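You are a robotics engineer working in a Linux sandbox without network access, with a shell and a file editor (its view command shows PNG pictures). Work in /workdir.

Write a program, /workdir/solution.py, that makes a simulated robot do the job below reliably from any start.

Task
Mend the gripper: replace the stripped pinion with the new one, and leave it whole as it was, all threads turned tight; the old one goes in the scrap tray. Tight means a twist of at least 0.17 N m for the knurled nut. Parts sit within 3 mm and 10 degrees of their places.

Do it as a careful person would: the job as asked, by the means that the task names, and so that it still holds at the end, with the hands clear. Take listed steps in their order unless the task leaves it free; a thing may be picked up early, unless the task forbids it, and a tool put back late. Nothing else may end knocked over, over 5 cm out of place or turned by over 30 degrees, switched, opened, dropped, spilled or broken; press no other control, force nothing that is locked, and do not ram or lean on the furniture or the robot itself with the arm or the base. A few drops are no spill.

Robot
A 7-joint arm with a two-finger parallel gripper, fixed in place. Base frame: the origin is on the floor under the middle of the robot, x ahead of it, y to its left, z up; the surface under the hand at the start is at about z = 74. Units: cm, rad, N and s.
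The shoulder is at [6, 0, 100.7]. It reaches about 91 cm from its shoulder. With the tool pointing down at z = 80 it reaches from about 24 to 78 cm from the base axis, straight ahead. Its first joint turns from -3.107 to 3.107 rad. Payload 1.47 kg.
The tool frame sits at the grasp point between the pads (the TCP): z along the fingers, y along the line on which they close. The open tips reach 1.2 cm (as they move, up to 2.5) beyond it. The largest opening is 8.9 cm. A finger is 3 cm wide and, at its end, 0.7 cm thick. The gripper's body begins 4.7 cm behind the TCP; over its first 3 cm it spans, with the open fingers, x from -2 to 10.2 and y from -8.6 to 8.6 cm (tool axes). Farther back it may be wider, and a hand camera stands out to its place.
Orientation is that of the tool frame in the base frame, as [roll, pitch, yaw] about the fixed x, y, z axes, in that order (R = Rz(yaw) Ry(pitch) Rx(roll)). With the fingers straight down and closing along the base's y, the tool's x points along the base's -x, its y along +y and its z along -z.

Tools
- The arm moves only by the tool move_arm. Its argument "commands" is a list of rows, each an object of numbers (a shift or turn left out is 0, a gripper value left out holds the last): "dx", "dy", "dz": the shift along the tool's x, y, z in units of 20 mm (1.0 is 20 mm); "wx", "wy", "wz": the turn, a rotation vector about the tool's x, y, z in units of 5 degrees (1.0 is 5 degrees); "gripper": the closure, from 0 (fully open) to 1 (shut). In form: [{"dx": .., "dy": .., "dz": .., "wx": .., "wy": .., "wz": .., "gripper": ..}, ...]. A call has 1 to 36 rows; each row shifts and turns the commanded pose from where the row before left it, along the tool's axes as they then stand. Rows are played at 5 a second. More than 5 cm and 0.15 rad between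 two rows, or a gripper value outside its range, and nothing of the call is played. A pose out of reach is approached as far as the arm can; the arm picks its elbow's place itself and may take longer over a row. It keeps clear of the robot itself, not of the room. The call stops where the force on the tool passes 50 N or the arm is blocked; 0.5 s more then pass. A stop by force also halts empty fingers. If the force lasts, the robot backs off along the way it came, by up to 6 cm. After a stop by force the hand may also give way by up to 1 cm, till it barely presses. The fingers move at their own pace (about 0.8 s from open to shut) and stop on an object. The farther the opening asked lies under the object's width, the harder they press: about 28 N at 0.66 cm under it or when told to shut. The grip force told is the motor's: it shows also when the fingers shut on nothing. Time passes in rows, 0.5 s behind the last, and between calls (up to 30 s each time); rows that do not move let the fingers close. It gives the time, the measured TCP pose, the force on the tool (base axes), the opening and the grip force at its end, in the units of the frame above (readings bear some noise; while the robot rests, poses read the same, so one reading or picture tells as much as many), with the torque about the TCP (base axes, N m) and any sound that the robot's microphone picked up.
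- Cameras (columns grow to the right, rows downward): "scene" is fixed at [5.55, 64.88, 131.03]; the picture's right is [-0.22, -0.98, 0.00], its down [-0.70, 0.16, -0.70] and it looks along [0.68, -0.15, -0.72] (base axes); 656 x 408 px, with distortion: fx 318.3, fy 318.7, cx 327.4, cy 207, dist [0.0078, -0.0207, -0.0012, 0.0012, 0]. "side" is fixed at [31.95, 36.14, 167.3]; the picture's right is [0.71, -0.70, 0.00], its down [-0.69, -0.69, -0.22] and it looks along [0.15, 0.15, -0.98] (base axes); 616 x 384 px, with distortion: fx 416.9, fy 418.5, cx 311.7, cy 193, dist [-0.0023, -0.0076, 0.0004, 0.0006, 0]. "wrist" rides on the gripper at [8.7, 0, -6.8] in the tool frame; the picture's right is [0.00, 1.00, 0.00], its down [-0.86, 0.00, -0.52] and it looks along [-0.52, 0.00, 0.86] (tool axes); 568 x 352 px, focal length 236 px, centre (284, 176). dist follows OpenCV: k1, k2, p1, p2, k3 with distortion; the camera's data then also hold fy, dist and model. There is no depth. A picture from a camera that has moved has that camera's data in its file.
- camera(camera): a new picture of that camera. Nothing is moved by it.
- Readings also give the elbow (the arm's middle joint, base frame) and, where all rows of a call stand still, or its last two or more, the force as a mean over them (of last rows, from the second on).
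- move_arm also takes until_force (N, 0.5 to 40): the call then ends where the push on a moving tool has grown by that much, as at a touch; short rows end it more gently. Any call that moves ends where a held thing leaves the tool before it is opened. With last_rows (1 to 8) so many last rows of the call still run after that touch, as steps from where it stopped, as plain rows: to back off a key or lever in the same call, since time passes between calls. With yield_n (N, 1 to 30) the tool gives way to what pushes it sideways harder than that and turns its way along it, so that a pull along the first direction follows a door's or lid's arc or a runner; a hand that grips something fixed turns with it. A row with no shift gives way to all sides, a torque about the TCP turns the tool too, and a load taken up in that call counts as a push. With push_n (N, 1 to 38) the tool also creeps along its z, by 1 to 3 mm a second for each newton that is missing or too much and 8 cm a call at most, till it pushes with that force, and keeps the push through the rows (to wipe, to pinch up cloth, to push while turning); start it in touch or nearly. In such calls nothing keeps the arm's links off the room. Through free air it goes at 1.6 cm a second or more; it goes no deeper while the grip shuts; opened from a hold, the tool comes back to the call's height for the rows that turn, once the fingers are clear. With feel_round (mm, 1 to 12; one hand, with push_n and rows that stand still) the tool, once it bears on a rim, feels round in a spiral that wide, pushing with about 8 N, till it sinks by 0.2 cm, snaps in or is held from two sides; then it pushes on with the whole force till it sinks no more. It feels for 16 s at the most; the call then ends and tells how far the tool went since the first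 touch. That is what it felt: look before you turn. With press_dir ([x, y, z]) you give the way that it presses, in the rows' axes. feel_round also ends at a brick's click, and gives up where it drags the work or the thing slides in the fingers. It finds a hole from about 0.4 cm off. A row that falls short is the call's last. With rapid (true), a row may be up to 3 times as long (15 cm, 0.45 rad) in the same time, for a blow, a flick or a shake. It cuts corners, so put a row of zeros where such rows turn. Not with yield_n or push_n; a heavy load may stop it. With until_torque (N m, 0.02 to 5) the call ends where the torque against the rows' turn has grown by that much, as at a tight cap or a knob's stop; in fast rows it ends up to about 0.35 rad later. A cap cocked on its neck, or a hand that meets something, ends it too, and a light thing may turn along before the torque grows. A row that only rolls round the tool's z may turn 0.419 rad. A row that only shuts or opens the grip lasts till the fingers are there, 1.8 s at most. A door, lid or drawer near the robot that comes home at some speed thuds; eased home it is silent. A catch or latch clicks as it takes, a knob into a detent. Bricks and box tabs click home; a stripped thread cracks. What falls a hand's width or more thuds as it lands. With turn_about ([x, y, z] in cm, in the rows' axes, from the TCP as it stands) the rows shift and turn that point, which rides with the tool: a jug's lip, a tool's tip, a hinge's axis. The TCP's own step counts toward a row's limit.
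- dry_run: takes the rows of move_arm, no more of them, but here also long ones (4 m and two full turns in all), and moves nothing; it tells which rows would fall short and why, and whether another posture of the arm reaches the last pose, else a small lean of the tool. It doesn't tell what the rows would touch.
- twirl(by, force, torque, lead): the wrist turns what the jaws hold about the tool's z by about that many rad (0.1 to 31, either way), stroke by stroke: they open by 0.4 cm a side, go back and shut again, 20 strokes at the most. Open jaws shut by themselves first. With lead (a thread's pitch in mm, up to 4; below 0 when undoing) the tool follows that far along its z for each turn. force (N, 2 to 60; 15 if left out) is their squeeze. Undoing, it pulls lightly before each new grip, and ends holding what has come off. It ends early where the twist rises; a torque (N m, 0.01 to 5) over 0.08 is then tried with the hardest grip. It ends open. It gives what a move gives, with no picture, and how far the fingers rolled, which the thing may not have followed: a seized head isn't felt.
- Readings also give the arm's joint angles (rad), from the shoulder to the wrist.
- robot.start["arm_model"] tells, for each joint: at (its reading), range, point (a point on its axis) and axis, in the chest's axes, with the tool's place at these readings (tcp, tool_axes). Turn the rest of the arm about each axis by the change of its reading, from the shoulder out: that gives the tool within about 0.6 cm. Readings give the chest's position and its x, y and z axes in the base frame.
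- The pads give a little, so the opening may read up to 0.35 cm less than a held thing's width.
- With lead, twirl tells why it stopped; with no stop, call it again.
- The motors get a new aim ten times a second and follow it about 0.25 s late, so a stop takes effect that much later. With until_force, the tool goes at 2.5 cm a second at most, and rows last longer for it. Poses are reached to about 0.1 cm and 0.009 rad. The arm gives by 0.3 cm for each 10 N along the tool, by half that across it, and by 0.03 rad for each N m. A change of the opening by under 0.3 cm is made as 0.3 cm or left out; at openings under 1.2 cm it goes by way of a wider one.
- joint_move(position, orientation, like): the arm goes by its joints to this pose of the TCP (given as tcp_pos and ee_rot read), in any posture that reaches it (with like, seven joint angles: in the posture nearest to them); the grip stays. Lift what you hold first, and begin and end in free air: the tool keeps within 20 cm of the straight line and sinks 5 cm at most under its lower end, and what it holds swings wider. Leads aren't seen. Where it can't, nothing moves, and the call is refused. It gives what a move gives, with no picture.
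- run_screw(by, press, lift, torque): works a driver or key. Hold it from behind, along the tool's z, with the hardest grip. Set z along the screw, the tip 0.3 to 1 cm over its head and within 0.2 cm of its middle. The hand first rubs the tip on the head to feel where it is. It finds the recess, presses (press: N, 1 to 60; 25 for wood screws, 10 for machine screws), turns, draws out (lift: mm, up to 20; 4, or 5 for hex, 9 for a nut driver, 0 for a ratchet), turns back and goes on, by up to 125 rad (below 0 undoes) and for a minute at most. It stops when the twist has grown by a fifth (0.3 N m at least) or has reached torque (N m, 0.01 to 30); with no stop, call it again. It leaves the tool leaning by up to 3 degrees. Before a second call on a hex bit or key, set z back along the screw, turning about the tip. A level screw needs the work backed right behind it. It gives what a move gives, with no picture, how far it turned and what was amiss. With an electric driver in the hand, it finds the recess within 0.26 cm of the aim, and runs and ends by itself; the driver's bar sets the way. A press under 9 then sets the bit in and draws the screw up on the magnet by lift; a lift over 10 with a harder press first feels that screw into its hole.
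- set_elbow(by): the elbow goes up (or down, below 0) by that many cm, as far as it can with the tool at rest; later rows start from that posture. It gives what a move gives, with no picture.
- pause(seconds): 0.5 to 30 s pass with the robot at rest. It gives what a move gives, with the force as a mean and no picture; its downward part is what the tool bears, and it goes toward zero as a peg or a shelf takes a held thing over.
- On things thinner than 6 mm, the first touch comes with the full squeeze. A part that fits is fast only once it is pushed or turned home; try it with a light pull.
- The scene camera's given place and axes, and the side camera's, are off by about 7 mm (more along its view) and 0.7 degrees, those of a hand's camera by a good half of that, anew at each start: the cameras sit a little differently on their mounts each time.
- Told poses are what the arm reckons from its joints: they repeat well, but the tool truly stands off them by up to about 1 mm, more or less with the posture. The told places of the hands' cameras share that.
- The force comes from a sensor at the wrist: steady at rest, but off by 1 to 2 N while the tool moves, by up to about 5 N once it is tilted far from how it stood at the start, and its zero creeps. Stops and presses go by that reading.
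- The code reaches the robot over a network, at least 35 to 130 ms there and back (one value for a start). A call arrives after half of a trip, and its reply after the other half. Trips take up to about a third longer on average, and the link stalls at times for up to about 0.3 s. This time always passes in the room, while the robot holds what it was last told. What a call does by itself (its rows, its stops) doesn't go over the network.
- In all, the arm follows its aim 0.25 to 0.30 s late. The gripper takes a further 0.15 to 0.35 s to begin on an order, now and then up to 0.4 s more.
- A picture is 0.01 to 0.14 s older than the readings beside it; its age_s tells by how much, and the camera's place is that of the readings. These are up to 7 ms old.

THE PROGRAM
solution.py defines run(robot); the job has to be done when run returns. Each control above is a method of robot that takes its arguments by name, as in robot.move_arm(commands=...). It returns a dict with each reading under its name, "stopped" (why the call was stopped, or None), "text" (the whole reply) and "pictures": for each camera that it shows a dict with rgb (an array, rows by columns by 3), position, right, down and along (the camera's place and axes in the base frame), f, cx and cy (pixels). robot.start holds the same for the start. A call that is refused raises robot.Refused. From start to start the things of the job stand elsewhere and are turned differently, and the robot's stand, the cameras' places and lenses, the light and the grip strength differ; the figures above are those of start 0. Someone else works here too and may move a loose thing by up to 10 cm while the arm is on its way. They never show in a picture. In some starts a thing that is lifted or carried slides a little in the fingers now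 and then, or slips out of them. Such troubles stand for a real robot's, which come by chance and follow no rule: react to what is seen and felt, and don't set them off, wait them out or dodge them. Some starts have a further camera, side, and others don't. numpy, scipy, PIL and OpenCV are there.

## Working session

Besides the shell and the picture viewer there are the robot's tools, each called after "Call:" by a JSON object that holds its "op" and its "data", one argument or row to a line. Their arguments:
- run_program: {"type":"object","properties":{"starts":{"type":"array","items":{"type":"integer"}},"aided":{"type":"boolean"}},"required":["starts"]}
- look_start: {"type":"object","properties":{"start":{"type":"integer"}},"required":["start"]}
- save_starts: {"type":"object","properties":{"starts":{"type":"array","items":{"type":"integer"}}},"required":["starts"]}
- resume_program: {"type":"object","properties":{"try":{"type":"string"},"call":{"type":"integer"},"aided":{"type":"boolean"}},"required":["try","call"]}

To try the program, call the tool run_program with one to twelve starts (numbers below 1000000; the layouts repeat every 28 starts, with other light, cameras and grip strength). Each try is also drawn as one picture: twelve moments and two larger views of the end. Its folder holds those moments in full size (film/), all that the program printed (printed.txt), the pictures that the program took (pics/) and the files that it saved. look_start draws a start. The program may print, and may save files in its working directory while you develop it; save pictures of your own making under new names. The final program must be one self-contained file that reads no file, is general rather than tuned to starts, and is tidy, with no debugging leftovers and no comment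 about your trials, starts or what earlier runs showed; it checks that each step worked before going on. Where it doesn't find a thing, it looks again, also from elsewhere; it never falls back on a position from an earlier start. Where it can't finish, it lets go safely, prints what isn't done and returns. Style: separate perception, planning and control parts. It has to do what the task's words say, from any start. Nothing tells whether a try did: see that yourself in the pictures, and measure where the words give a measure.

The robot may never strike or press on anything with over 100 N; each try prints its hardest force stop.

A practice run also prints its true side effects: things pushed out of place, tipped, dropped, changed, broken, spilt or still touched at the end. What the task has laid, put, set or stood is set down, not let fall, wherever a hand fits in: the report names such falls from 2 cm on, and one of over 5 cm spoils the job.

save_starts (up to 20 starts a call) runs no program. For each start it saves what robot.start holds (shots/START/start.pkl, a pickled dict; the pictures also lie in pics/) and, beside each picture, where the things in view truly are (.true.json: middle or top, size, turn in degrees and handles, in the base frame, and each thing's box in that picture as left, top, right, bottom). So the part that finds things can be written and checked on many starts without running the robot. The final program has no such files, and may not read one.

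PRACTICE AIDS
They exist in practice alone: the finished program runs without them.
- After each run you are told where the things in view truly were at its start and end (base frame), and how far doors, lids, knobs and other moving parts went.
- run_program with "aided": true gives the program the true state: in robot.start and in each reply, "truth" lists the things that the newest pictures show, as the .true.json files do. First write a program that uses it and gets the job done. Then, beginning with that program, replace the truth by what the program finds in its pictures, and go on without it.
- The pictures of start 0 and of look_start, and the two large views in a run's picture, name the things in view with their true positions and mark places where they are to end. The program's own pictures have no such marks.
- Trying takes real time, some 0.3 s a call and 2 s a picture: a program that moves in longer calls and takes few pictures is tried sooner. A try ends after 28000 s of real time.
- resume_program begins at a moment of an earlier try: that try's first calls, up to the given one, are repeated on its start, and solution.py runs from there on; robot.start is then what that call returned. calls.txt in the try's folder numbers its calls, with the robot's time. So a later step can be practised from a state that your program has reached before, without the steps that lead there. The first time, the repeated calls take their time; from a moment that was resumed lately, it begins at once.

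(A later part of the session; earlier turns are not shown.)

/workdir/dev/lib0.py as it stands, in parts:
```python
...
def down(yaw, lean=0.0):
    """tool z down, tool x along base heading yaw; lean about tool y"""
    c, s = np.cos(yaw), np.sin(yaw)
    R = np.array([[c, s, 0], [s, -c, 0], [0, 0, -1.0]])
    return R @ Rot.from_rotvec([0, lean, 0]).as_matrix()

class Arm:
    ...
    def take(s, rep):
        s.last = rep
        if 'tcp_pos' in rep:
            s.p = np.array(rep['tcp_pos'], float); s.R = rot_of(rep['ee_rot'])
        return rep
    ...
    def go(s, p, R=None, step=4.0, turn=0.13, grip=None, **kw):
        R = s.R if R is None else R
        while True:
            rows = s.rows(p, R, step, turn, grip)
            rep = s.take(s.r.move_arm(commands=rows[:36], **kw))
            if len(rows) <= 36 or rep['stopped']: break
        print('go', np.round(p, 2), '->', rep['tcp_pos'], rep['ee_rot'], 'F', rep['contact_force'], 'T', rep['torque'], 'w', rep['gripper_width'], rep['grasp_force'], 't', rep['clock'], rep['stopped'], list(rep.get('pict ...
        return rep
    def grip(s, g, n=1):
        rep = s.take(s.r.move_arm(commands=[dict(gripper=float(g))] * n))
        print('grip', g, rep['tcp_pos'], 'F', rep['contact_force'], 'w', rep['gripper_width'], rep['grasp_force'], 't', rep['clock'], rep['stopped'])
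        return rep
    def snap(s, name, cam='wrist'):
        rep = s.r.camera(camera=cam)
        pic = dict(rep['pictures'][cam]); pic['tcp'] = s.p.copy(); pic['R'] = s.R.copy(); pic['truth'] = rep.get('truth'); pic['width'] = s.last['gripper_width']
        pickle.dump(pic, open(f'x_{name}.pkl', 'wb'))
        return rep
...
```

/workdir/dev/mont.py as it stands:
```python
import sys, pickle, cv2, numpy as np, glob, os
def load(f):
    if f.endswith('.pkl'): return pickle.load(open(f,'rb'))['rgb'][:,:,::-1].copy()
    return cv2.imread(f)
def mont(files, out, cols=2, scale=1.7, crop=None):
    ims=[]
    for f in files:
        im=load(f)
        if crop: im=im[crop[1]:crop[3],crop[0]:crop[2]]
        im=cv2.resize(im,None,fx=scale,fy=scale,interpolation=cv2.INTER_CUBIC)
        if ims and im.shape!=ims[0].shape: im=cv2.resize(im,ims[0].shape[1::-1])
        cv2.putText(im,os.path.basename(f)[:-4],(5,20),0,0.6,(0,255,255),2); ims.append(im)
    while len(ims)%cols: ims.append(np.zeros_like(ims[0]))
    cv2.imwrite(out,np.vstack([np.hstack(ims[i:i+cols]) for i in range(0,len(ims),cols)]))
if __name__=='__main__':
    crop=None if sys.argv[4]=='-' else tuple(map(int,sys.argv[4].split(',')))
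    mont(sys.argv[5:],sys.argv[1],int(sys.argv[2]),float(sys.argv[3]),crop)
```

```bash
cd /workdir; python3 dev/mont.py v/m.png 2 1.7 - runs/006_start0/x_{s1,c2,c4,o0,o1,o2}.pkl; grep -v -E "^(chest|elbow|joint|torque|contact)" runs/006_start0/printed.txt | cut -c1-220 | head -90
```

```text
go [24.5  64.01 86.  ] -> [24.45, 63.93, 85.97] [-3.142, 0.002, -2.799] F [0.5, 0.6, -0.7] T [-0.09, 0.07, 0.0] w 2.31 27.7 t 207.3 None []
go [24.5  64.01 78.  ] -> [24.56, 64.05, 77.99] [-3.142, 0.0, -2.799] F [0.3, 0.3, -1.0] T [-0.04, 0.05, 0.0] w 2.31 27.8 t 208.5 None []
go [24.5  64.01 76.  ] -> [24.47, 64.09, 76.69] [-3.142, 0.0, -2.799] F [0.3, 0.6, 0.1] T [-0.1, 0.03, 0.0] w 2.31 27.6 t 211.0 stopped in row 10: the force on the tool changed by as much as was asked; the commanded pose
clock: 211.0
tcp_pos: [24.47, 64.09, 76.69]
ee_rot: [-3.142, 0.0, -2.799]
gripper_width: 2.31
grasp_force: 27.6
stopped in row 10: the force on the tool changed by as much as was asked; the commanded pose now lies on the row's line, as far along as the tool got
[('knurled nut', [31.4, 60.6, 79.4], -42.0, 0, [78.7, 80.2]), ('knurled nut', [24.4, 64.1, 74.8], -25.0, 1, [74.0, 75.5])]
grip 0.55 [24.47, 64.09, 76.69] F [0.4, 0.4, -0.6] w 4.01 0.1 t 212.3 None
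go [24.5  64.01 82.  ] -> [24.49, 63.97, 82.0] [-3.142, 0.002, -2.799] F [0.5, 0.5, -0.4] T [-0.07, 0.07, 0.0] w 4.01 0.0 t 213.4 None []
[('knurled nut', [31.4, 60.6, 79.4], -42.0, 0, [78.7, 80.2]), ('knurled nut', [24.4, 64.1, 74.7], -25.0, 0, [74.0, 75.5])]
go [24.5  64.01 86.  ] -> [24.52, 63.99, 86.03] [-3.142, 0.0, -2.799] F [0.4, 0.4, -0.4] T [-0.06, 0.05, 0.0] w 4.01 0.0 t 214.5 None []
go [31.34 60.55 86.  ] -> [31.39, 60.55, 86.01] [-3.141, 0.002, -3.109] F [0.5, 0.5, -0.4] T [-0.08, 0.06, 0.0] w 4.01 0.0 t 215.9 None []
go [31.34 60.55 81.45] -> [31.32, 60.56, 81.39] [-3.14, 0.001, -3.107] F [0.3, 0.4, -0.3] T [-0.05, 0.03, 0.0] w 4.01 0.0 t 218.3 None []
clock: 293.1
tcp_pos: [31.38, 60.57, 81.65]
ee_rot: [3.137, 0.012, -2.056]
mean force: [0.62, 0.54, -0.39]
gripper_width: 3.54
grasp_force: 0.1
fingers rolled: -16.755
strokes: 6
clock: 368.0
tcp_pos: [31.4, 60.57, 81.91]
ee_rot: [3.131, 0.003, -2.052]
mean force: [0.67, 0.38, -0.25]
gripper_width: 3.54
grasp_force: 0.1
fingers rolled: -15.708
strokes: 6
clock: 399.0
tcp_pos: [31.48, 60.63, 82.53]
ee_rot: [3.135, 0.0, -2.051]
gripper_width: 2.31
grasp_force: 28.1
fingers rolled: -6.283
strokes: 3
stopped: it has come off its thread and is still held
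go [31.34 60.55 86.  ] -> [31.31, 60.57, 86.08] [3.135, 0.0, -2.051] F [0.6, 0.4, -0.6] T [-0.05, 0.08, -0.01] w 2.31 28.3 t 400.0 None []
go [20.49 59.55 86.  ] -> [20.51, 59.52, 85.9] [-3.141, -0.003, -2.8] F [0.6, 0.5, -0.8] T [-0.06, 0.08, -0.01] w 2.31 27.6 t 401.9 None []
go [20.49 59.55 78.  ] -> [20.44, 59.62, 78.07] [-3.141, -0.001, -2.8] F [0.3, 0.6, -0.4] T [-0.07, 0.04, -0.02] w 2.31 28.1 t 402.9 None []
go [20.49 59.55 76.  ] -> [20.59, 59.51, 76.73] [-3.14, -0.001, -2.8] F [0.7, 0.5, 0.0] T [-0.05, 0.1, 0.0] w 2.31 27.9 t 405.4 stopped in row 10: the force on the tool changed by as much as was asked; the commanded pose
clock: 405.4
tcp_pos: [20.59, 59.51, 76.73]
ee_rot: [-3.14, -0.001, -2.8]
gripper_width: 2.31
grasp_force: 27.9
stopped in row 10: the force on the tool changed by as much as was asked; the commanded pose now lies on the row's line, as far along as the tool got
grip 0.55 [20.53, 59.5, 76.72] F [0.6, 0.2, -0.1] w 4.05 0.1 t 406.8 None
go [20.49 59.55 86.  ] -> [20.5, 59.49, 86.03] [3.141, 0.0, -2.8] F [0.7, 0.5, -0.2] T [-0.09, 0.1, -0.01] w 4.05 0.0 t 408.0 None []
[('knurled nut', [20.4, 59.5, 74.7], -26.0, 0, [74.0, 75.5]), ('knurled nut', [24.4, 64.1, 74.7], -25.0, 0, [74.0, 75.5])]
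go [35.5 56.8 86. ] -> [35.39, 56.9, 85.9] [3.138, -0.003, -2.302] F [0.3, 0.7, -0.6] T [-0.08, 0.04, -0.01] w 4.05 0.0 t 409.5 None []
go [35.5  56.8  81.45] -> [35.54, 56.68, 81.49] [3.141, -0.004, -2.306] F [0.9, 0.3, 0.0] T [-0.03, 0.12, -0.02] w 4.05 0.0 t 412.0 None []
grip 1.0 [35.52, 56.73, 81.49] F [-0.6, 0.0, 0.6] w 2.79 28.4 t 413.5 None
go [35.5 56.8 84. ] -> [35.53, 56.82, 84.14] [3.141, -0.002, -2.305] F [0.8, 0.4, -1.2] T [-0.05, 0.09, -0.01] w 2.79 27.3 t 415.9 None []
[('gripper cover', [35.6, 56.9, 81.8], -42.0, 0, [80.9, 82.7]), ('stripped pinion', [35.5, 56.8, 78.7], -42.0, 0, [77.2, 80.2])]
go [35.5 56.8 88. ] -> [35.47, 56.75, 87.89] [3.141, -0.002, -2.305] F [1.0, 0.4, -1.3] T [-0.05, 0.14, -0.01] w 2.79 28.3 t 417.0 None []
[('gripper cover', [35.5, 56.8, 85.6], -42.0, 0, [84.7, 86.5]), ('stripped pinion', [35.5, 56.8, 78.7], -42.0, 0, [77.2, 80.2])]
go [43.53 65.72 88.  ] -> [40.5, 62.4, 87.95] [3.141, -0.002, -2.304] F [0.7, 0.5, -1.5] T [-0.05, 0.09, -0.01] w 2.79 27.8 t 418.6 None []
go [43.53 65.72 79.  ] -> [40.58, 62.48, 87.59] [3.142, 0.002, -2.305] F [0.8, 0.3, -1.4] T [-0.05, 0.12, -0.01] w 2.79 27.4 t 419.6 None []
go [43.53 65.72 76.  ] -> [41.77, 63.32, 80.71] [3.138, 0.016, -2.306] F [0.8, 0.2, -1.4] T [-0.03, 0.1, -0.01] w 2.79 28.1 t 432.4 None []
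clock: 432.4
tcp_pos: [41.77, 63.32, 80.71]
ee_rot: [3.138, 0.016, -2.306]
gripper_width: 2.79
grasp_force: 28.1
out of reach, approached as far as the arm can: row 3 (row 3: the arm is stretched; short by 0.4 cm and 0.0 rad)
grip 0.55 [41.77, 63.32, 80.71] F [0.8, 0.0, -0.3] w 4.05 0.1 t 433.6 None
[('gripper cover', [41.9, 63.4, 74.9], -42.0, 0, [74.0, 75.8]), ('stripped pinion', [35.5, 56.8, 78.7], -42.0, 0, [77.2, 80.2])]
go [43.53 65.72 88.  ] -> [41.79, 63.3, 81.0] [3.138, 0.017, -2.306] F [0.9, 0.4, -0.4] T [-0.04, 0.12, -0.01] w 4.05 0.0 t 434.5 None []
go [35.5 56.8 88. ] -> [35.51, 56.83, 88.1] [3.138, 0.019, -2.304] F [1.0, 0.4, -0.1] T [-0.06, 0.15, -0.01] w 4.05 0.1 t 436.2 None []
go [38.85 60.52 83.  ] -> [38.89, 60.54, 82.98] [3.138, 0.016, -2.306] F [0.8, 0.3, -0.4] T [-0.04, 0.09, -0.01] w 4.05 0.0 t 438.1 None []
go [40.85 62.75 83.  ] -> [40.85, 62.75, 82.94] [3.138, 0.016, -2.306] F [0.7, 0.4, -0.6] T [-0.05, 0.09, -0.01] w 4.05 0.1 t 439.2 None []
go [36.17 57.54 83.  ] -> [36.17, 57.48, 82.88] [3.138, 0.016, -2.306] F [0.8, 0.3, -0.3] T [-0.03, 0.11, 0.0] w 4.05 0.1 t 441.1 None []
[{'name': 'gripper body', 'centre': [34.1, 55.3, 77.0], 'size': [16.0, 14.2, 6.1], 'yaw': -42.0, 'tilt': 0, 'foot_top_z': [74.0, 80.1]}, {'name': 'pinion', 'centre': [46.0, 44.3, 75.5], 'size': [3.4, 3.4, 3.0], 'yaw': -4
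```

View /workdir/v/m.png

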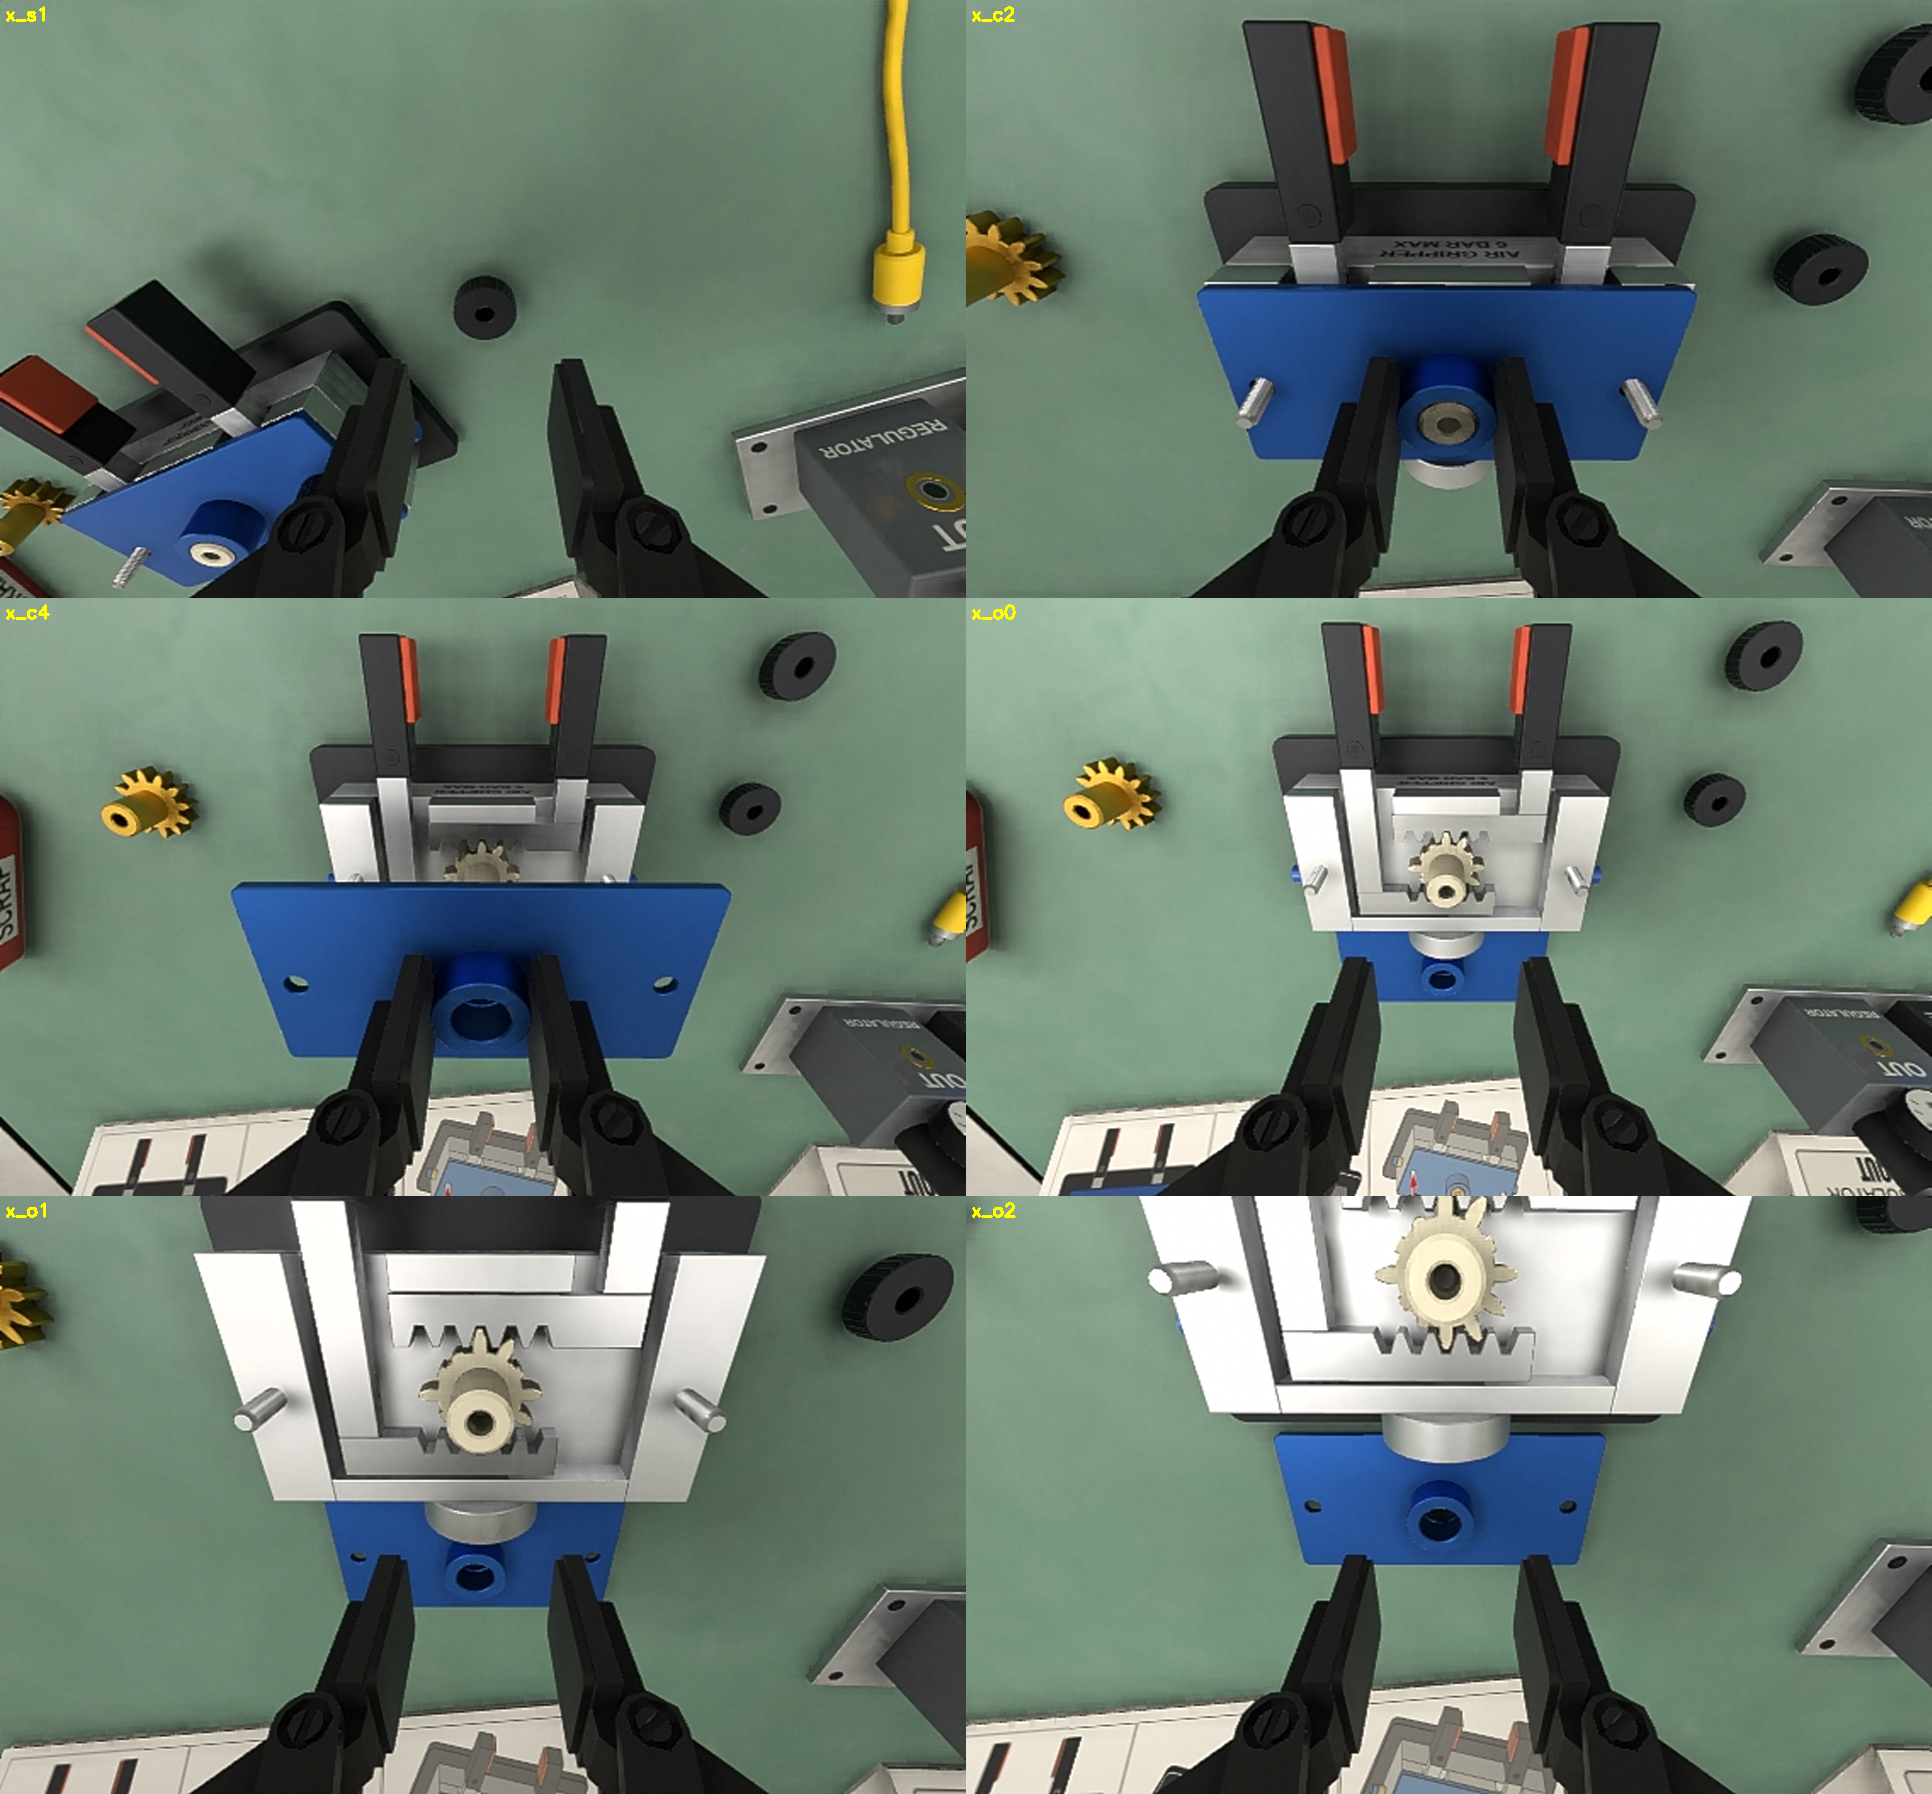

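```bash
cd /workdir; tail -3 runs/006_start0/calls.txt; cat > dev/e5.py <<'EOF'
def show(r, *names):
    print([(t['name'], t['centre'], t['yaw'], t['tilt'], t['foot_top_z']) for t in r['truth'] if t['name'] in names and 'centre' in t])
def run(robot):
    a = Arm(robot)
    c = np.array([35.5, 56.8, 0]); yaw = np.radians(-42); h = yaw - np.pi / 2
    ex = np.array([np.cos(yaw), np.sin(yaw), 0]); ey = np.array([-ex[1], ex[0], 0]); Z = np.array([0, 0, 1.0])
    a.go(c + 84 * Z, down(h), grip=0.68)
    a.go(c + 81.2 * Z, step=1.0, until_force=5); a.snap('q0')
    a.grip(1.0); a.snap('q1')
    a.go(c + 84.5 * Z, step=0.4); r = a.snap('q2'); show(r, 'stripped pinion')
    a.go(c + 88 * Z); r = a.snap('q3')
    t = np.array([58.6, 36.7, 0])
    a.go(t + 88 * Z); r = a.snap('t0')
    a.go(t + 80 * Z)
    r = a.go(t + 77.8 * Z, step=0.2, until_force=3)
    a.grip(0.6); 
    a.go(t + 86 * Z); r = a.snap('t1'); show(r, 'stripped pinion')
    a.go(c + 86 * Z); a.snap('e0')
    a.go(c + 83 * Z + 6 * ey); a.snap('e1')
    a.go(c + 86 * Z)
    p = np.array([46.0, 44.3, 0])
    a.go(p + 86 * Z, down(h - np.radians(2)))
    a.go(p + 78.0 * Z, step=1.0, until_force=5); a.snap('p2')
    a.grip(1.0)
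    a.go(p + 86 * Z); r = a.snap('p3'); show(r, 'pinion')
    a.go(c + 86 * Z, down(h)); r = a.snap('p4'); show(r, 'pinion')
    a.go(c + 84.5 * Z); r = a.snap('p5'); show(r, 'pinion')
    r = a.go(c + 80.9 * Z, step=0.2, until_force=4); r = a.snap('p6'); show(r, 'pinion')
EOF
cat dev/lib0.py dev/e5.py > solution.py
```

```text
74 439.2 s camera
75 441.1 s move_arm
76 441.1 s camera
```

Call:
{"op": "resume_program", "data": {
  "try": "006_start0",
  "call": 75,
  "aided": true
}}

```text
start 0: the program ran to its end; ended at 484 s after 33 calls; force stops 0; side effects: gr pinion is still touched; picture: runs/007_start0/film.png
truly, at the start (base frame, cm): gripper body middle [34.1, 55.3, 77.0], turned -42.0 degrees; pinion middle [46.0, 44.3, 75.5], turned -44.0 degrees; gripper cover middle [35.5, 56.8, 79.2], turned -42.0 degrees; knurled nut middle [31.4, 60.6, 79.4], turned -42.0 degrees; knurled nut middle [39.6, 53.1, 79.4], turned -42.0 degrees; stripped pinion middle [35.5, 56.8, 78.7], turned -42.0 degrees; scrap tray top [58.6, 36.7, 74.4], turned -162.0 degrees; scrap tray middle [58.6, 36.7, 75.4], turned -162.0 degrees; coil spring middle [75.7, 25.9, 76.7], turned -45.0 degrees; blue carriage middle [73.4, 14.0, 75.2], turned -57.0 degrees; coil spring middle [79.1, 22.5, 76.7], turned -45.0 degrees
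truly, at the end (base frame, cm): gripper body middle [34.1, 55.3, 77.0], turned -42.0 degrees; pinion middle [35.5, 56.8, 78.7], turned -43.0 degrees; gripper cover middle [41.9, 63.4, 74.9], turned -42.0 degrees; knurled nut middle [20.4, 59.5, 74.7], turned -26.0 degrees; knurled nut middle [24.4, 64.1, 74.7], turned -25.0 degrees; scrap tray top [58.6, 36.7, 74.4], turned -161.0 degrees; yellow plug middle [18.0, 78.6, 74.6], turned -45.0 degrees; scrap tray middle [58.6, 36.7, 75.4], turned -161.0 degrees; yellow air line middle [8.7, 73.0, 74.3]; yellow plug middle [14.2, 82.4, 74.6], turned -45.0 degrees; gripper leaflet middle [66.6, 73.7, 87.3], turned -34.0 degrees; blue plug middle [9.9, 86.0, 74.6], turned -45.0 degrees; blue air line middle [0.5, 80.4, 74.3]; blue plug middle [6.1, 89.8, 74.6], turned -45.0 degrees
t 450.9 None []
go [58.6 36.7 88. ] -> [58.47, 36.99, 88.04] [-3.14, 0.0, -2.304] F [1.2, 0.5, -0.4] T [-0.06, 0.16, -0.02] w 1.6 27.6 t 454.0 None []
go [58.6 36.7 80. ] -> [58.79, 36.53, 80.01] [-3.142, 0.0, -2.304] F [1.1, 0.2, -0.3] T [-0.03, 0.15, -0.01] w 1.6 27.4 t 456.1 None []
go [58.6 36.7 77.8] -> [58.66, 36.7, 78.51] [-3.14, 0.0, -2.304] F [0.8, 0.2, 0.1] T [-0.05, 0.09, -0.01] w 1.6 27.4 t 459.0 stopped in row 12: the force on the tool changed by as much as was asked; the commanded pose now lies on the row's line, as far along as the tool got []
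grip 0.6 [58.66, 36.7, 78.51] F [1.0, 0.3, -0.3] w 3.6 0.2 t 460.4 None
go [58.6 36.7 86. ] -> [58.53, 36.67, 86.0] [-3.142, 0.002, -2.302] F [1.2, 0.4, -0.8] T [-0.04, 0.17, -0.01] w 3.6 0.1 t 461.4 None []
[('stripped pinion', [58.6, 36.7, 75.9], -42.0, 0, [74.4, 77.4])]
go [35.5 56.8 86. ] -> [35.55, 56.78, 85.95] [-3.14, 0.0, -2.304] F [0.9, 0.3, -0.4] T [-0.03, 0.12, 0.0] w 3.6 0.1 t 463.8 None []
go [39.51 61.26 83.  ] -> [39.45, 61.29, 82.97] [-3.14, -0.002, -2.304] F [0.9, 0.3, -0.6] T [-0.03, 0.13, -0.02] w 3.6 0.1 t 465.1 None []
go [35.5 56.8 86. ] -> [35.58, 56.74, 86.03] [-3.14, 0.0, -2.304] F [0.9, 0.2, -0.1] T [-0.03, 0.12, -0.01] w 3.6 0.1 t 467.0 None []
go [46.  44.3 86. ] -> [46.01, 44.33, 85.98] [3.138, 0.001, -2.335] F [1.0, 0.3, -0.3] T [-0.05, 0.13, -0.01] w 3.6 0.0 t 468.7 None []
go [46.  44.3 78. ] -> [46.04, 44.32, 77.94] [3.138, 0.001, -2.334] F [0.9, 0.5, -0.4] T [-0.07, 0.12, -0.01] w 3.6 0.1 t 472.6 None []
grip 1.0 [46.04, 44.31, 77.94] F [1.1, 0.3, -0.3] w 1.6 27.7 t 474.0 None
go [46.  44.3 86. ] -> [46.0, 44.33, 85.99] [3.14, 0.001, -2.335] F [1.1, 0.5, -1.3] T [-0.07, 0.14, 0.0] w 1.6 27.5 t 475.3 None []
[('pinion', [46.0, 44.3, 83.6], -44.0, 0, [82.1, 85.1])]
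go [35.5 56.8 86. ] -> [35.61, 56.78, 86.1] [-3.14, 0.0, -2.309] F [1.3, 0.5, -1.1] T [-0.07, 0.18, -0.02] w 1.6 27.9 t 477.8 None []
[('pinion', [35.6, 56.8, 83.6], -43.0, 0, [82.1, 85.2])]
go [35.5 56.8 84.5] -> [35.41, 56.79, 84.47] [-3.14, 0.0, -2.309] F [0.9, 0.6, -1.0] T [-0.08, 0.13, -0.01] w 1.6 27.7 t 479.5 None []
[('pinion', [35.4, 56.8, 82.0], -43.0, 0, [80.5, 83.5])]
go [35.5 56.8 80.9] -> [35.52, 56.84, 81.15] [-3.14, 0.002, -2.309] F [2.1, 0.1, 0.1] T [-0.01, 0.15, 0.0] w 1.6 28.5 t 484.1 stopped in row 18: the force on the tool changed by as much as was asked; the commanded pose now lies on the row's line, as far along as the tool got []
[('pinion', [35.5, 56.8, 78.7], -43.0, 0, [77.2, 80.2])]
```

```bash
cd /workdir; python3 dev/mont.py v/m.png 2 1.7 - runs/007_start0/x_{q1,t1,e1,p3,p5,p6}.pkl; head -8 runs/007_start0/printed.txt | cut -c1-200
```

```text
go [35.5 56.8 84. ] -> [35.5, 56.74, 84.06] [-3.138, 0.004, -2.306] F [1.0, 0.1, -0.4] T [0.0, 0.13, -0.01] w 2.86 0.0 t 442.4 None []
go [35.5 56.8 81.2] -> [35.49, 56.82, 81.29] [-3.138, 0.005, -2.306] F [1.1, 0.1, -0.2] T [-0.02, 0.14, -0.01] w 2.86 0.0 t 445.0 None []
grip 1.0 [35.5, 56.82, 81.3] F [1.0, 0.2, -0.1] w 1.6 27.9 t 446.5 None
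go [35.5 56.8 84.5] -> [35.46, 56.84, 84.5] [-3.138, 0.004, -2.306] F [1.0, 0.3, -0.5] T [-0.04, 0.13, -0.02] w 1.6 28.2 t 449.2 None []
[('stripped pinion', [35.5, 56.9, 81.9], -42.0, 0, [80.4, 83.4])]
go [35.5 56.8 88. ] -> [35.55, 56.82, 87.84] [-3.138, 0.004, -2.306] F [0.9, 0.3, -0.5] T [-0.05, 0.12, -0.01] w 1.6 28.0 t 450.9 None []
go [58.6 36.7 88. ] -> [58.47, 36.99, 88.04] [-3.14, 0.0, -2.304] F [1.2, 0.5, -0.4] T [-0.06, 0.16, -0.02] w 1.6 27.6 t 454.0 None []
go [58.6 36.7 80. ] -> [58.79, 36.53, 80.01] [-3.142, 0.0, -2.304] F [1.1, 0.2, -0.3] T [-0.03, 0.15, -0.01] w 1.6 27.4 t 456.1 None []
```

View /workdir/v/m.png

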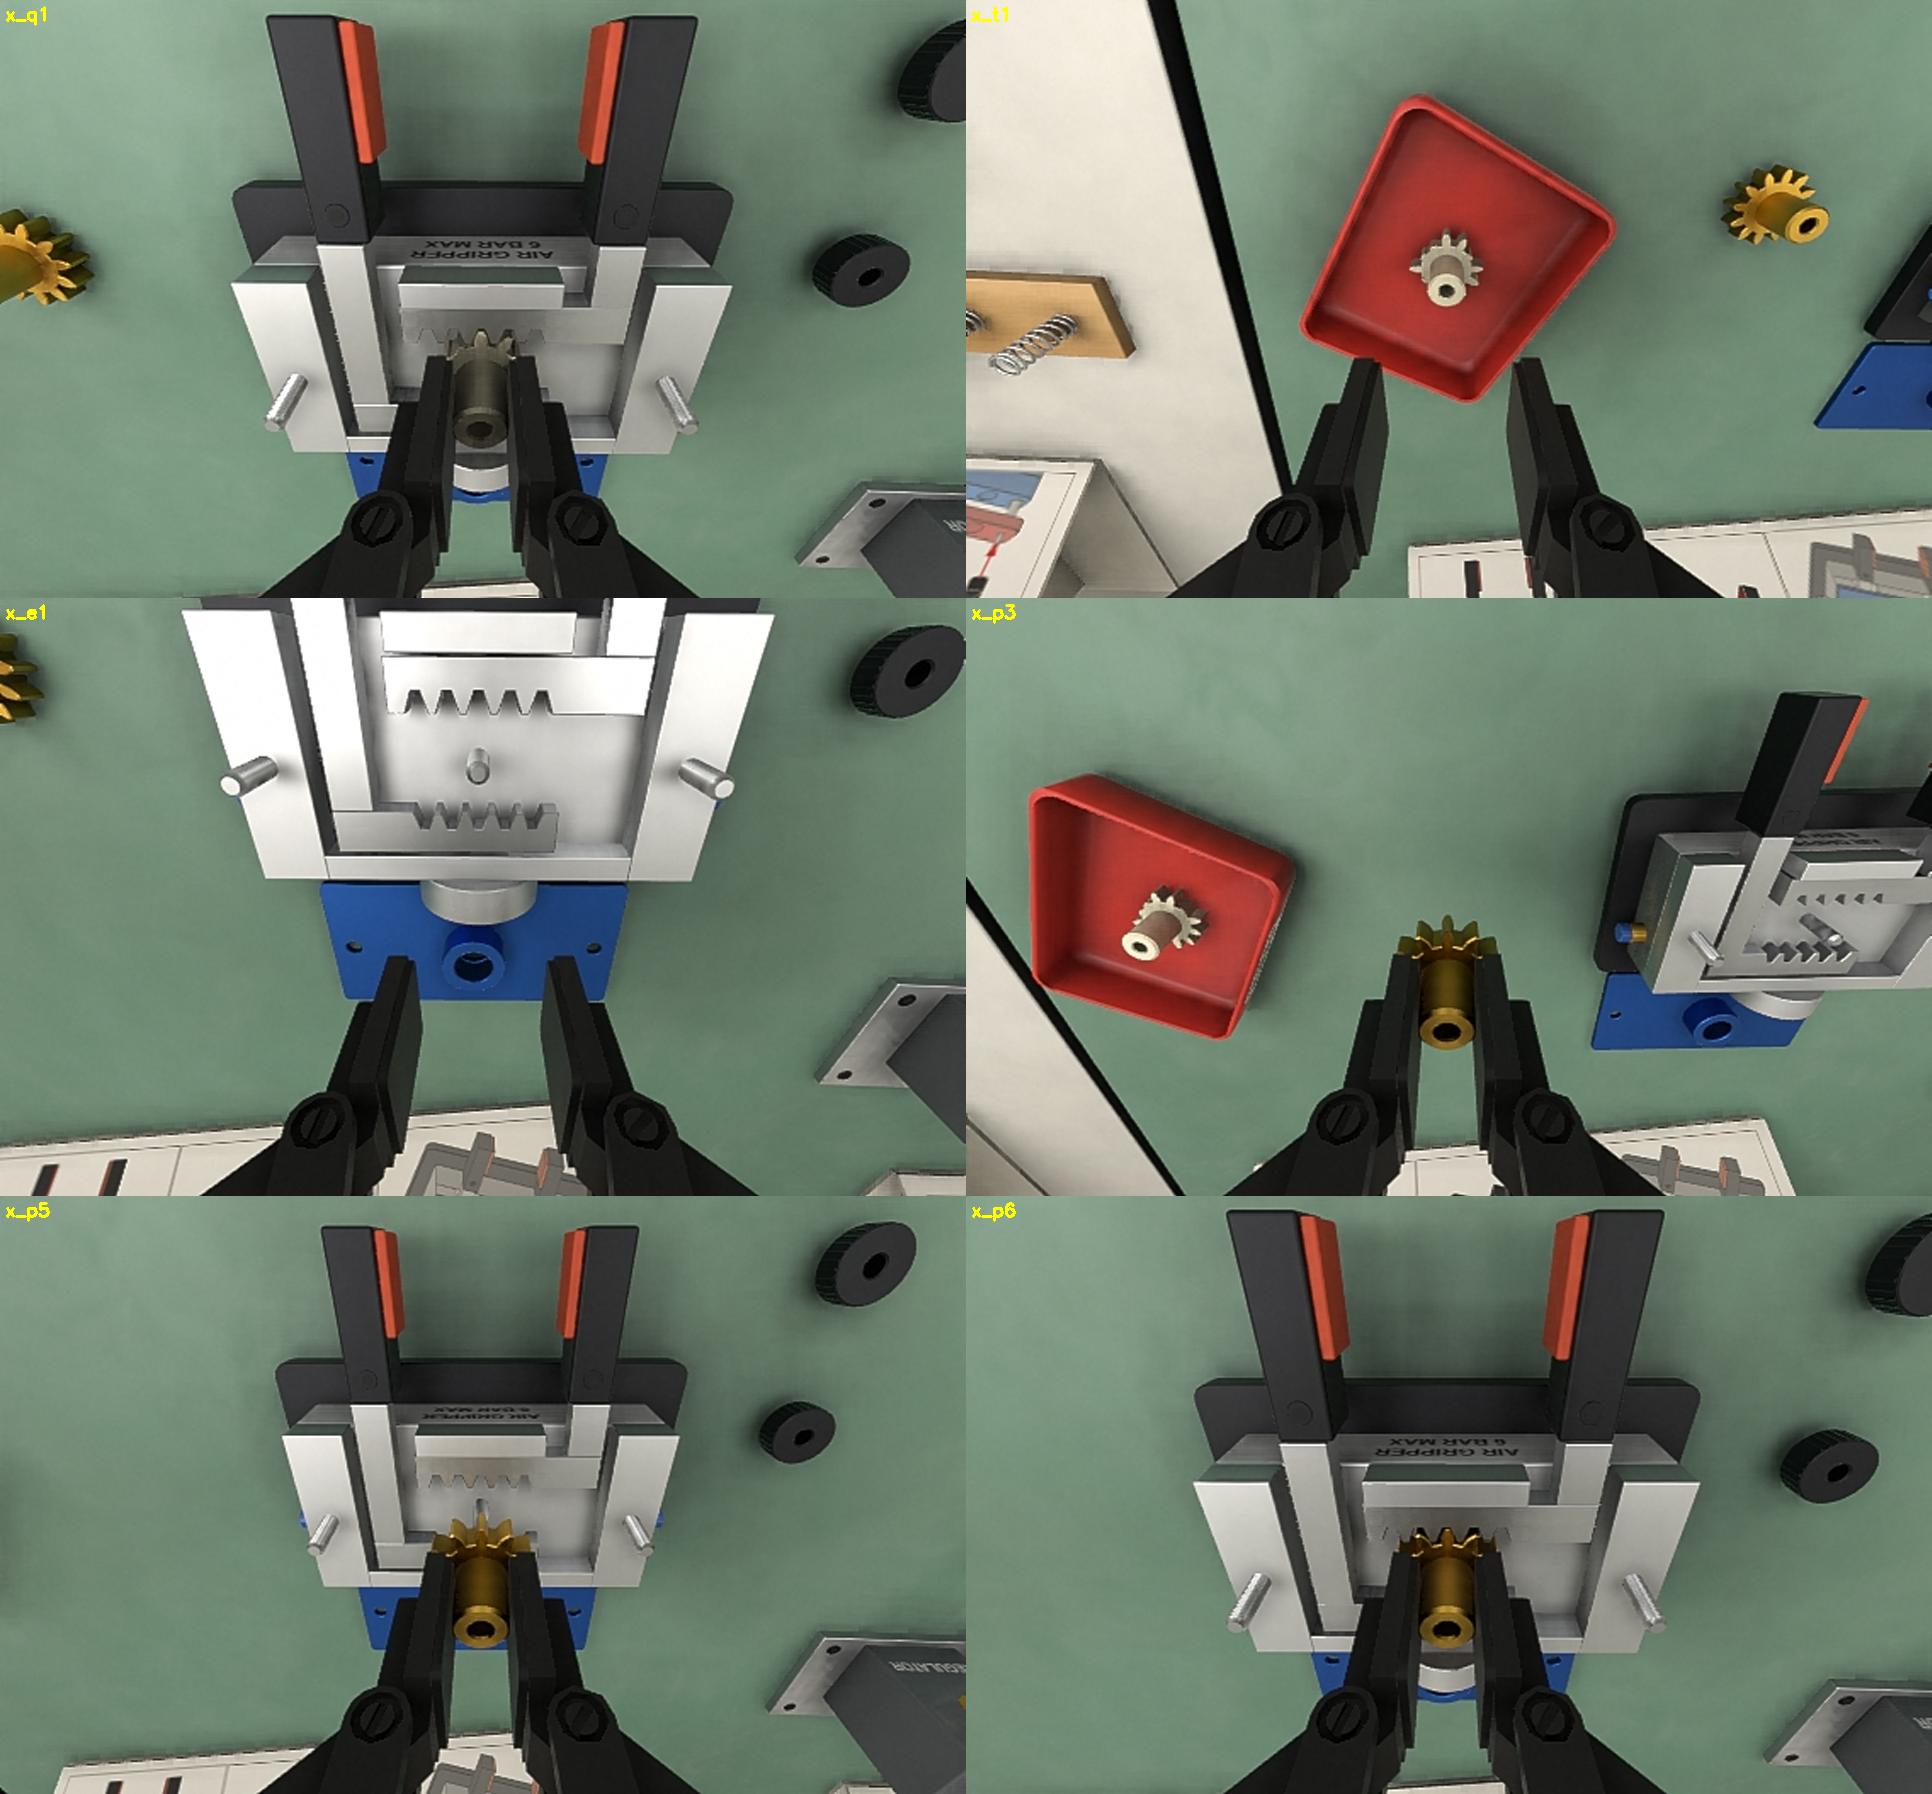

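```bash
cd /workdir; tail -3 runs/007_start0/calls.txt; cat > dev/e6.py <<'EOF'
def show(r, *names):
    print([(t['name'], t['centre'], t['yaw'], t['tilt'], t['foot_top_z']) for t in r['truth'] if t['name'] in names and 'centre' in t])
def run(robot):
    a = Arm(robot)
    c = np.array([35.5, 56.8, 0]); yaw = np.radians(-42); h = yaw - np.pi / 2
    ex = np.array([np.cos(yaw), np.sin(yaw), 0]); ey = np.array([-ex[1], ex[0], 0]); Z = np.array([0, 0, 1.0])
    a.grip(0.55)
    a.go(c + 85 * Z)
    s = np.array([41.9, 63.4, 0]); L = -0.06
    R = down(h, L); off = -2.0 * R[:, 2] * [1, 1, 0]
    print(R[:, 2])
    a.go(s + 84 * Z + off, R)
    a.go(s + 77.2 * Z + off, step=1.0, until_force=5); a.snap('k0')
    a.grip(1.0)
    a.go(s + 85 * Z + off); a.snap('k1')
    a.go(c + 85 * Z + off); a.go(c + 84 * Z + off); r = a.snap('k2'); show(r, 'gripper cover')
    r = a.go(c + 81.0 * Z + off, step=0.2, until_force=4); r = a.snap('k3'); show(r, 'gripper cover')
    a.grip(0.55)
    a.go(c + 85 * Z, down(h)); r = a.snap('k4'); show(r, 'gripper cover')
    s = np.array([24.4, 64.1, 0])
    a.go(s + 85 * Z, down(h - 0.5))
    a.go(s + 76.75 * Z, step=1.0, until_force=5); a.grip(1.0)
    a.go(s + 85 * Z); n = c + 5.6 * ex
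    a.go(n + 85 * Z, down(h - 0.8)); a.go(n + 83.3 * Z);  r = a.snap('m0'); show(r, 'knurled nut')
    r = a.go(n + 81.5 * Z, step=0.2, until_force=3); r = a.snap('m1'); show(r, 'knurled nut')
    for i in range(5):
        rep = a.take(robot.twirl(by=31, force=20, lead=1.0, torque=0.25)); print(rep['text'])
        r = a.snap(f'm{i+2}'); show(r, 'knurled nut')
        if rep['stopped'] or 'stopped' in rep['text']: break
EOF
cat dev/lib0.py dev/e6.py > solution.py
```

```text
106 479.7 s camera
107 484.1 s move_arm
108 484.2 s camera
```

Call:
{"op": "resume_program", "data": {
  "try": "007_start0",
  "call": 107,
  "aided": true
}}

```text
start 0: the program ran to its end; ended at 664 s after 31 calls; force stops 0; side effects: none; picture: runs/008_start0/film.png
truly, at the start (base frame, cm): gripper body middle [34.1, 55.3, 77.0], turned -42.0 degrees; pinion middle [46.0, 44.3, 75.5], turned -44.0 degrees; gripper cover middle [35.5, 56.8, 79.2], turned -42.0 degrees; knurled nut middle [31.4, 60.6, 79.4], turned -42.0 degrees; knurled nut middle [39.6, 53.1, 79.4], turned -42.0 degrees; stripped pinion middle [35.5, 56.8, 78.7], turned -42.0 degrees; scrap tray top [58.6, 36.7, 74.4], turned -162.0 degrees; scrap tray middle [58.6, 36.7, 75.4], turned -162.0 degrees; coil spring middle [75.7, 25.9, 76.7], turned -45.0 degrees; blue carriage middle [73.4, 14.0, 75.2], turned -57.0 degrees; coil spring middle [79.1, 22.5, 76.7], turned -45.0 degrees
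truly, at the end (base frame, cm): gripper body middle [34.1, 55.3, 77.0], turned -42.0 degrees; pinion middle [35.5, 56.8, 78.7], turned -43.0 degrees; gripper cover middle [35.5, 56.8, 79.2], turned -42.0 degrees; knurled nut middle [20.4, 59.5, 74.7], turned -26.0 degrees; knurled nut middle [39.6, 53.0, 79.4], turned -74.0 degrees; stripped pinion middle [58.6, 36.7, 75.9], turned -42.0 degrees; scrap tray top [58.6, 36.7, 74.4], turned -161.0 degrees; scrap tray middle [58.6, 36.7, 75.4], turned -161.0 degrees; gripper leaflet middle [66.6, 73.7, 87.3], turned -34.0 degrees; yellow plug middle [18.0, 78.6, 74.6], turned -45.0 degrees; yellow air line middle [8.7, 73.0, 74.3]; yellow plug middle [14.2, 82.4, 74.6], turned -45.0 degrees; blue plug middle [9.9, 86.0, 74.6], turned -45.0 degrees
, 84.92] [3.14, -0.007, -3.107] F [1.3, 0.2, -0.9] T [-0.03, 0.17, -0.02] w 2.31 27.6 t 511.7 None []
go [39.66 53.05 83.3 ] -> [39.63, 53.11, 83.31] [3.138, -0.007, -3.105] F [1.2, 0.5, -0.9] T [-0.06, 0.18, -0.02] w 2.31 28.0 t 512.5 None []
[('knurled nut', [20.4, 59.5, 74.7], -26.0, 0, [74.0, 75.5]), ('knurled nut', [39.6, 53.1, 81.3], -43.0, 1, [80.5, 82.1])]
go [39.66 53.05 81.5 ] -> [39.7, 53.05, 82.09] [3.14, -0.007, -3.105] F [1.7, 1.1, -0.7] T [-0.07, 0.1, -0.02] w 2.31 27.8 t 514.8 stopped in row 8: the force on the tool changed by as much as was asked; the commanded pose now lies on the row's line, as far along as the tool got []
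[('knurled nut', [20.4, 59.5, 74.7], -26.0, 0, [74.0, 75.5]), ('knurled nut', [39.6, 53.0, 80.0], -43.0, 0, [79.3, 80.8])]
clock: 580.6
tcp_pos: [39.7, 52.96, 81.72]
ee_rot: [3.136, 0.002, -2.064]
contact_force: [1.2, 0.6, -0.7]
mean force: [0.71, 0.29, -0.59]
torque: [-0.08, 0.18, -0.02]
gripper_width: 3.54
grasp_force: 0.0
joint angles: [1.215, 0.712, -0.279, 1.491, 0.227, 0.969, 2.937]
elbow: [15.41, 20.97, 119.61]
chest position: [-0.02, 0.0, 100.7]
chest axes: [[1.0, 0.0, 0.0], [0.0, 1.0, 0.0], [0.0, 0.0, 1.0]]
fingers rolled: 20.944
strokes: 7
[('knurled nut', [20.4, 59.5, 74.7], -26.0, 0, [74.0, 75.5]), ('knurled nut', [39.6, 53.0, 79.7], -163.0, 0, [79.0, 80.5])]
clock: 641.0
tcp_pos: [39.62, 53.05, 81.38]
ee_rot: [-3.135, 0.011, -2.074]
contact_force: [1.2, 0.9, -0.1]
mean force: [1.1, 0.7, -0.25]
torque: [-0.12, 0.17, -0.02]
gripper_width: 3.54
grasp_force: 0.0
joint angles: [1.22, 0.71, -0.278, 1.508, 0.215, 0.942, 2.957]
elbow: [15.21, 21.0, 119.6]
chest position: [-0.02, 0.0, 100.7]
chest axes: [[1.0, 0.0, 0.0], [0.0, 1.0, 0.0], [0.0, 0.0, 1.0]]
fingers rolled: 15.708
strokes: 6
[('knurled nut', [20.4, 59.5, 74.7], -26.0, 0, [74.0, 75.5]), ('knurled nut', [39.6, 53.0, 79.5], 17.0, 0, [78.7, 80.2])]
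clock: 663.9
tcp_pos: [39.62, 53.04, 81.34]
ee_rot: [-3.136, -0.002, -0.539]
contact_force: [0.9, 0.5, -0.2]
mean force: [0.78, 0.49, -0.19]
torque: [-0.06, 0.11, -0.02]
gripper_width: 3.54
grasp_force: 0.1
joint angles: [0.993, 0.695, 0.016, 1.503, -0.014, 0.937, 1.555]
elbow: [18.39, 19.09, 119.79]
chest position: [-0.02, 0.0, 100.7]
chest axes: [[1.0, 0.0, 0.0], [0.0, 1.0, 0.0], [0.0, 0.0, 1.0]]
fingers rolled: 1.449
strokes: 3
stopped: the twist at the wrist rose to the torque asked for
[('knurled nut', [20.4, 59.5, 74.7], -26.0, 0, [74.0, 75.5]), ('knurled nut', [39.6, 53.0, 79.4], -74.0, 0, [78.7, 80.2])]
```

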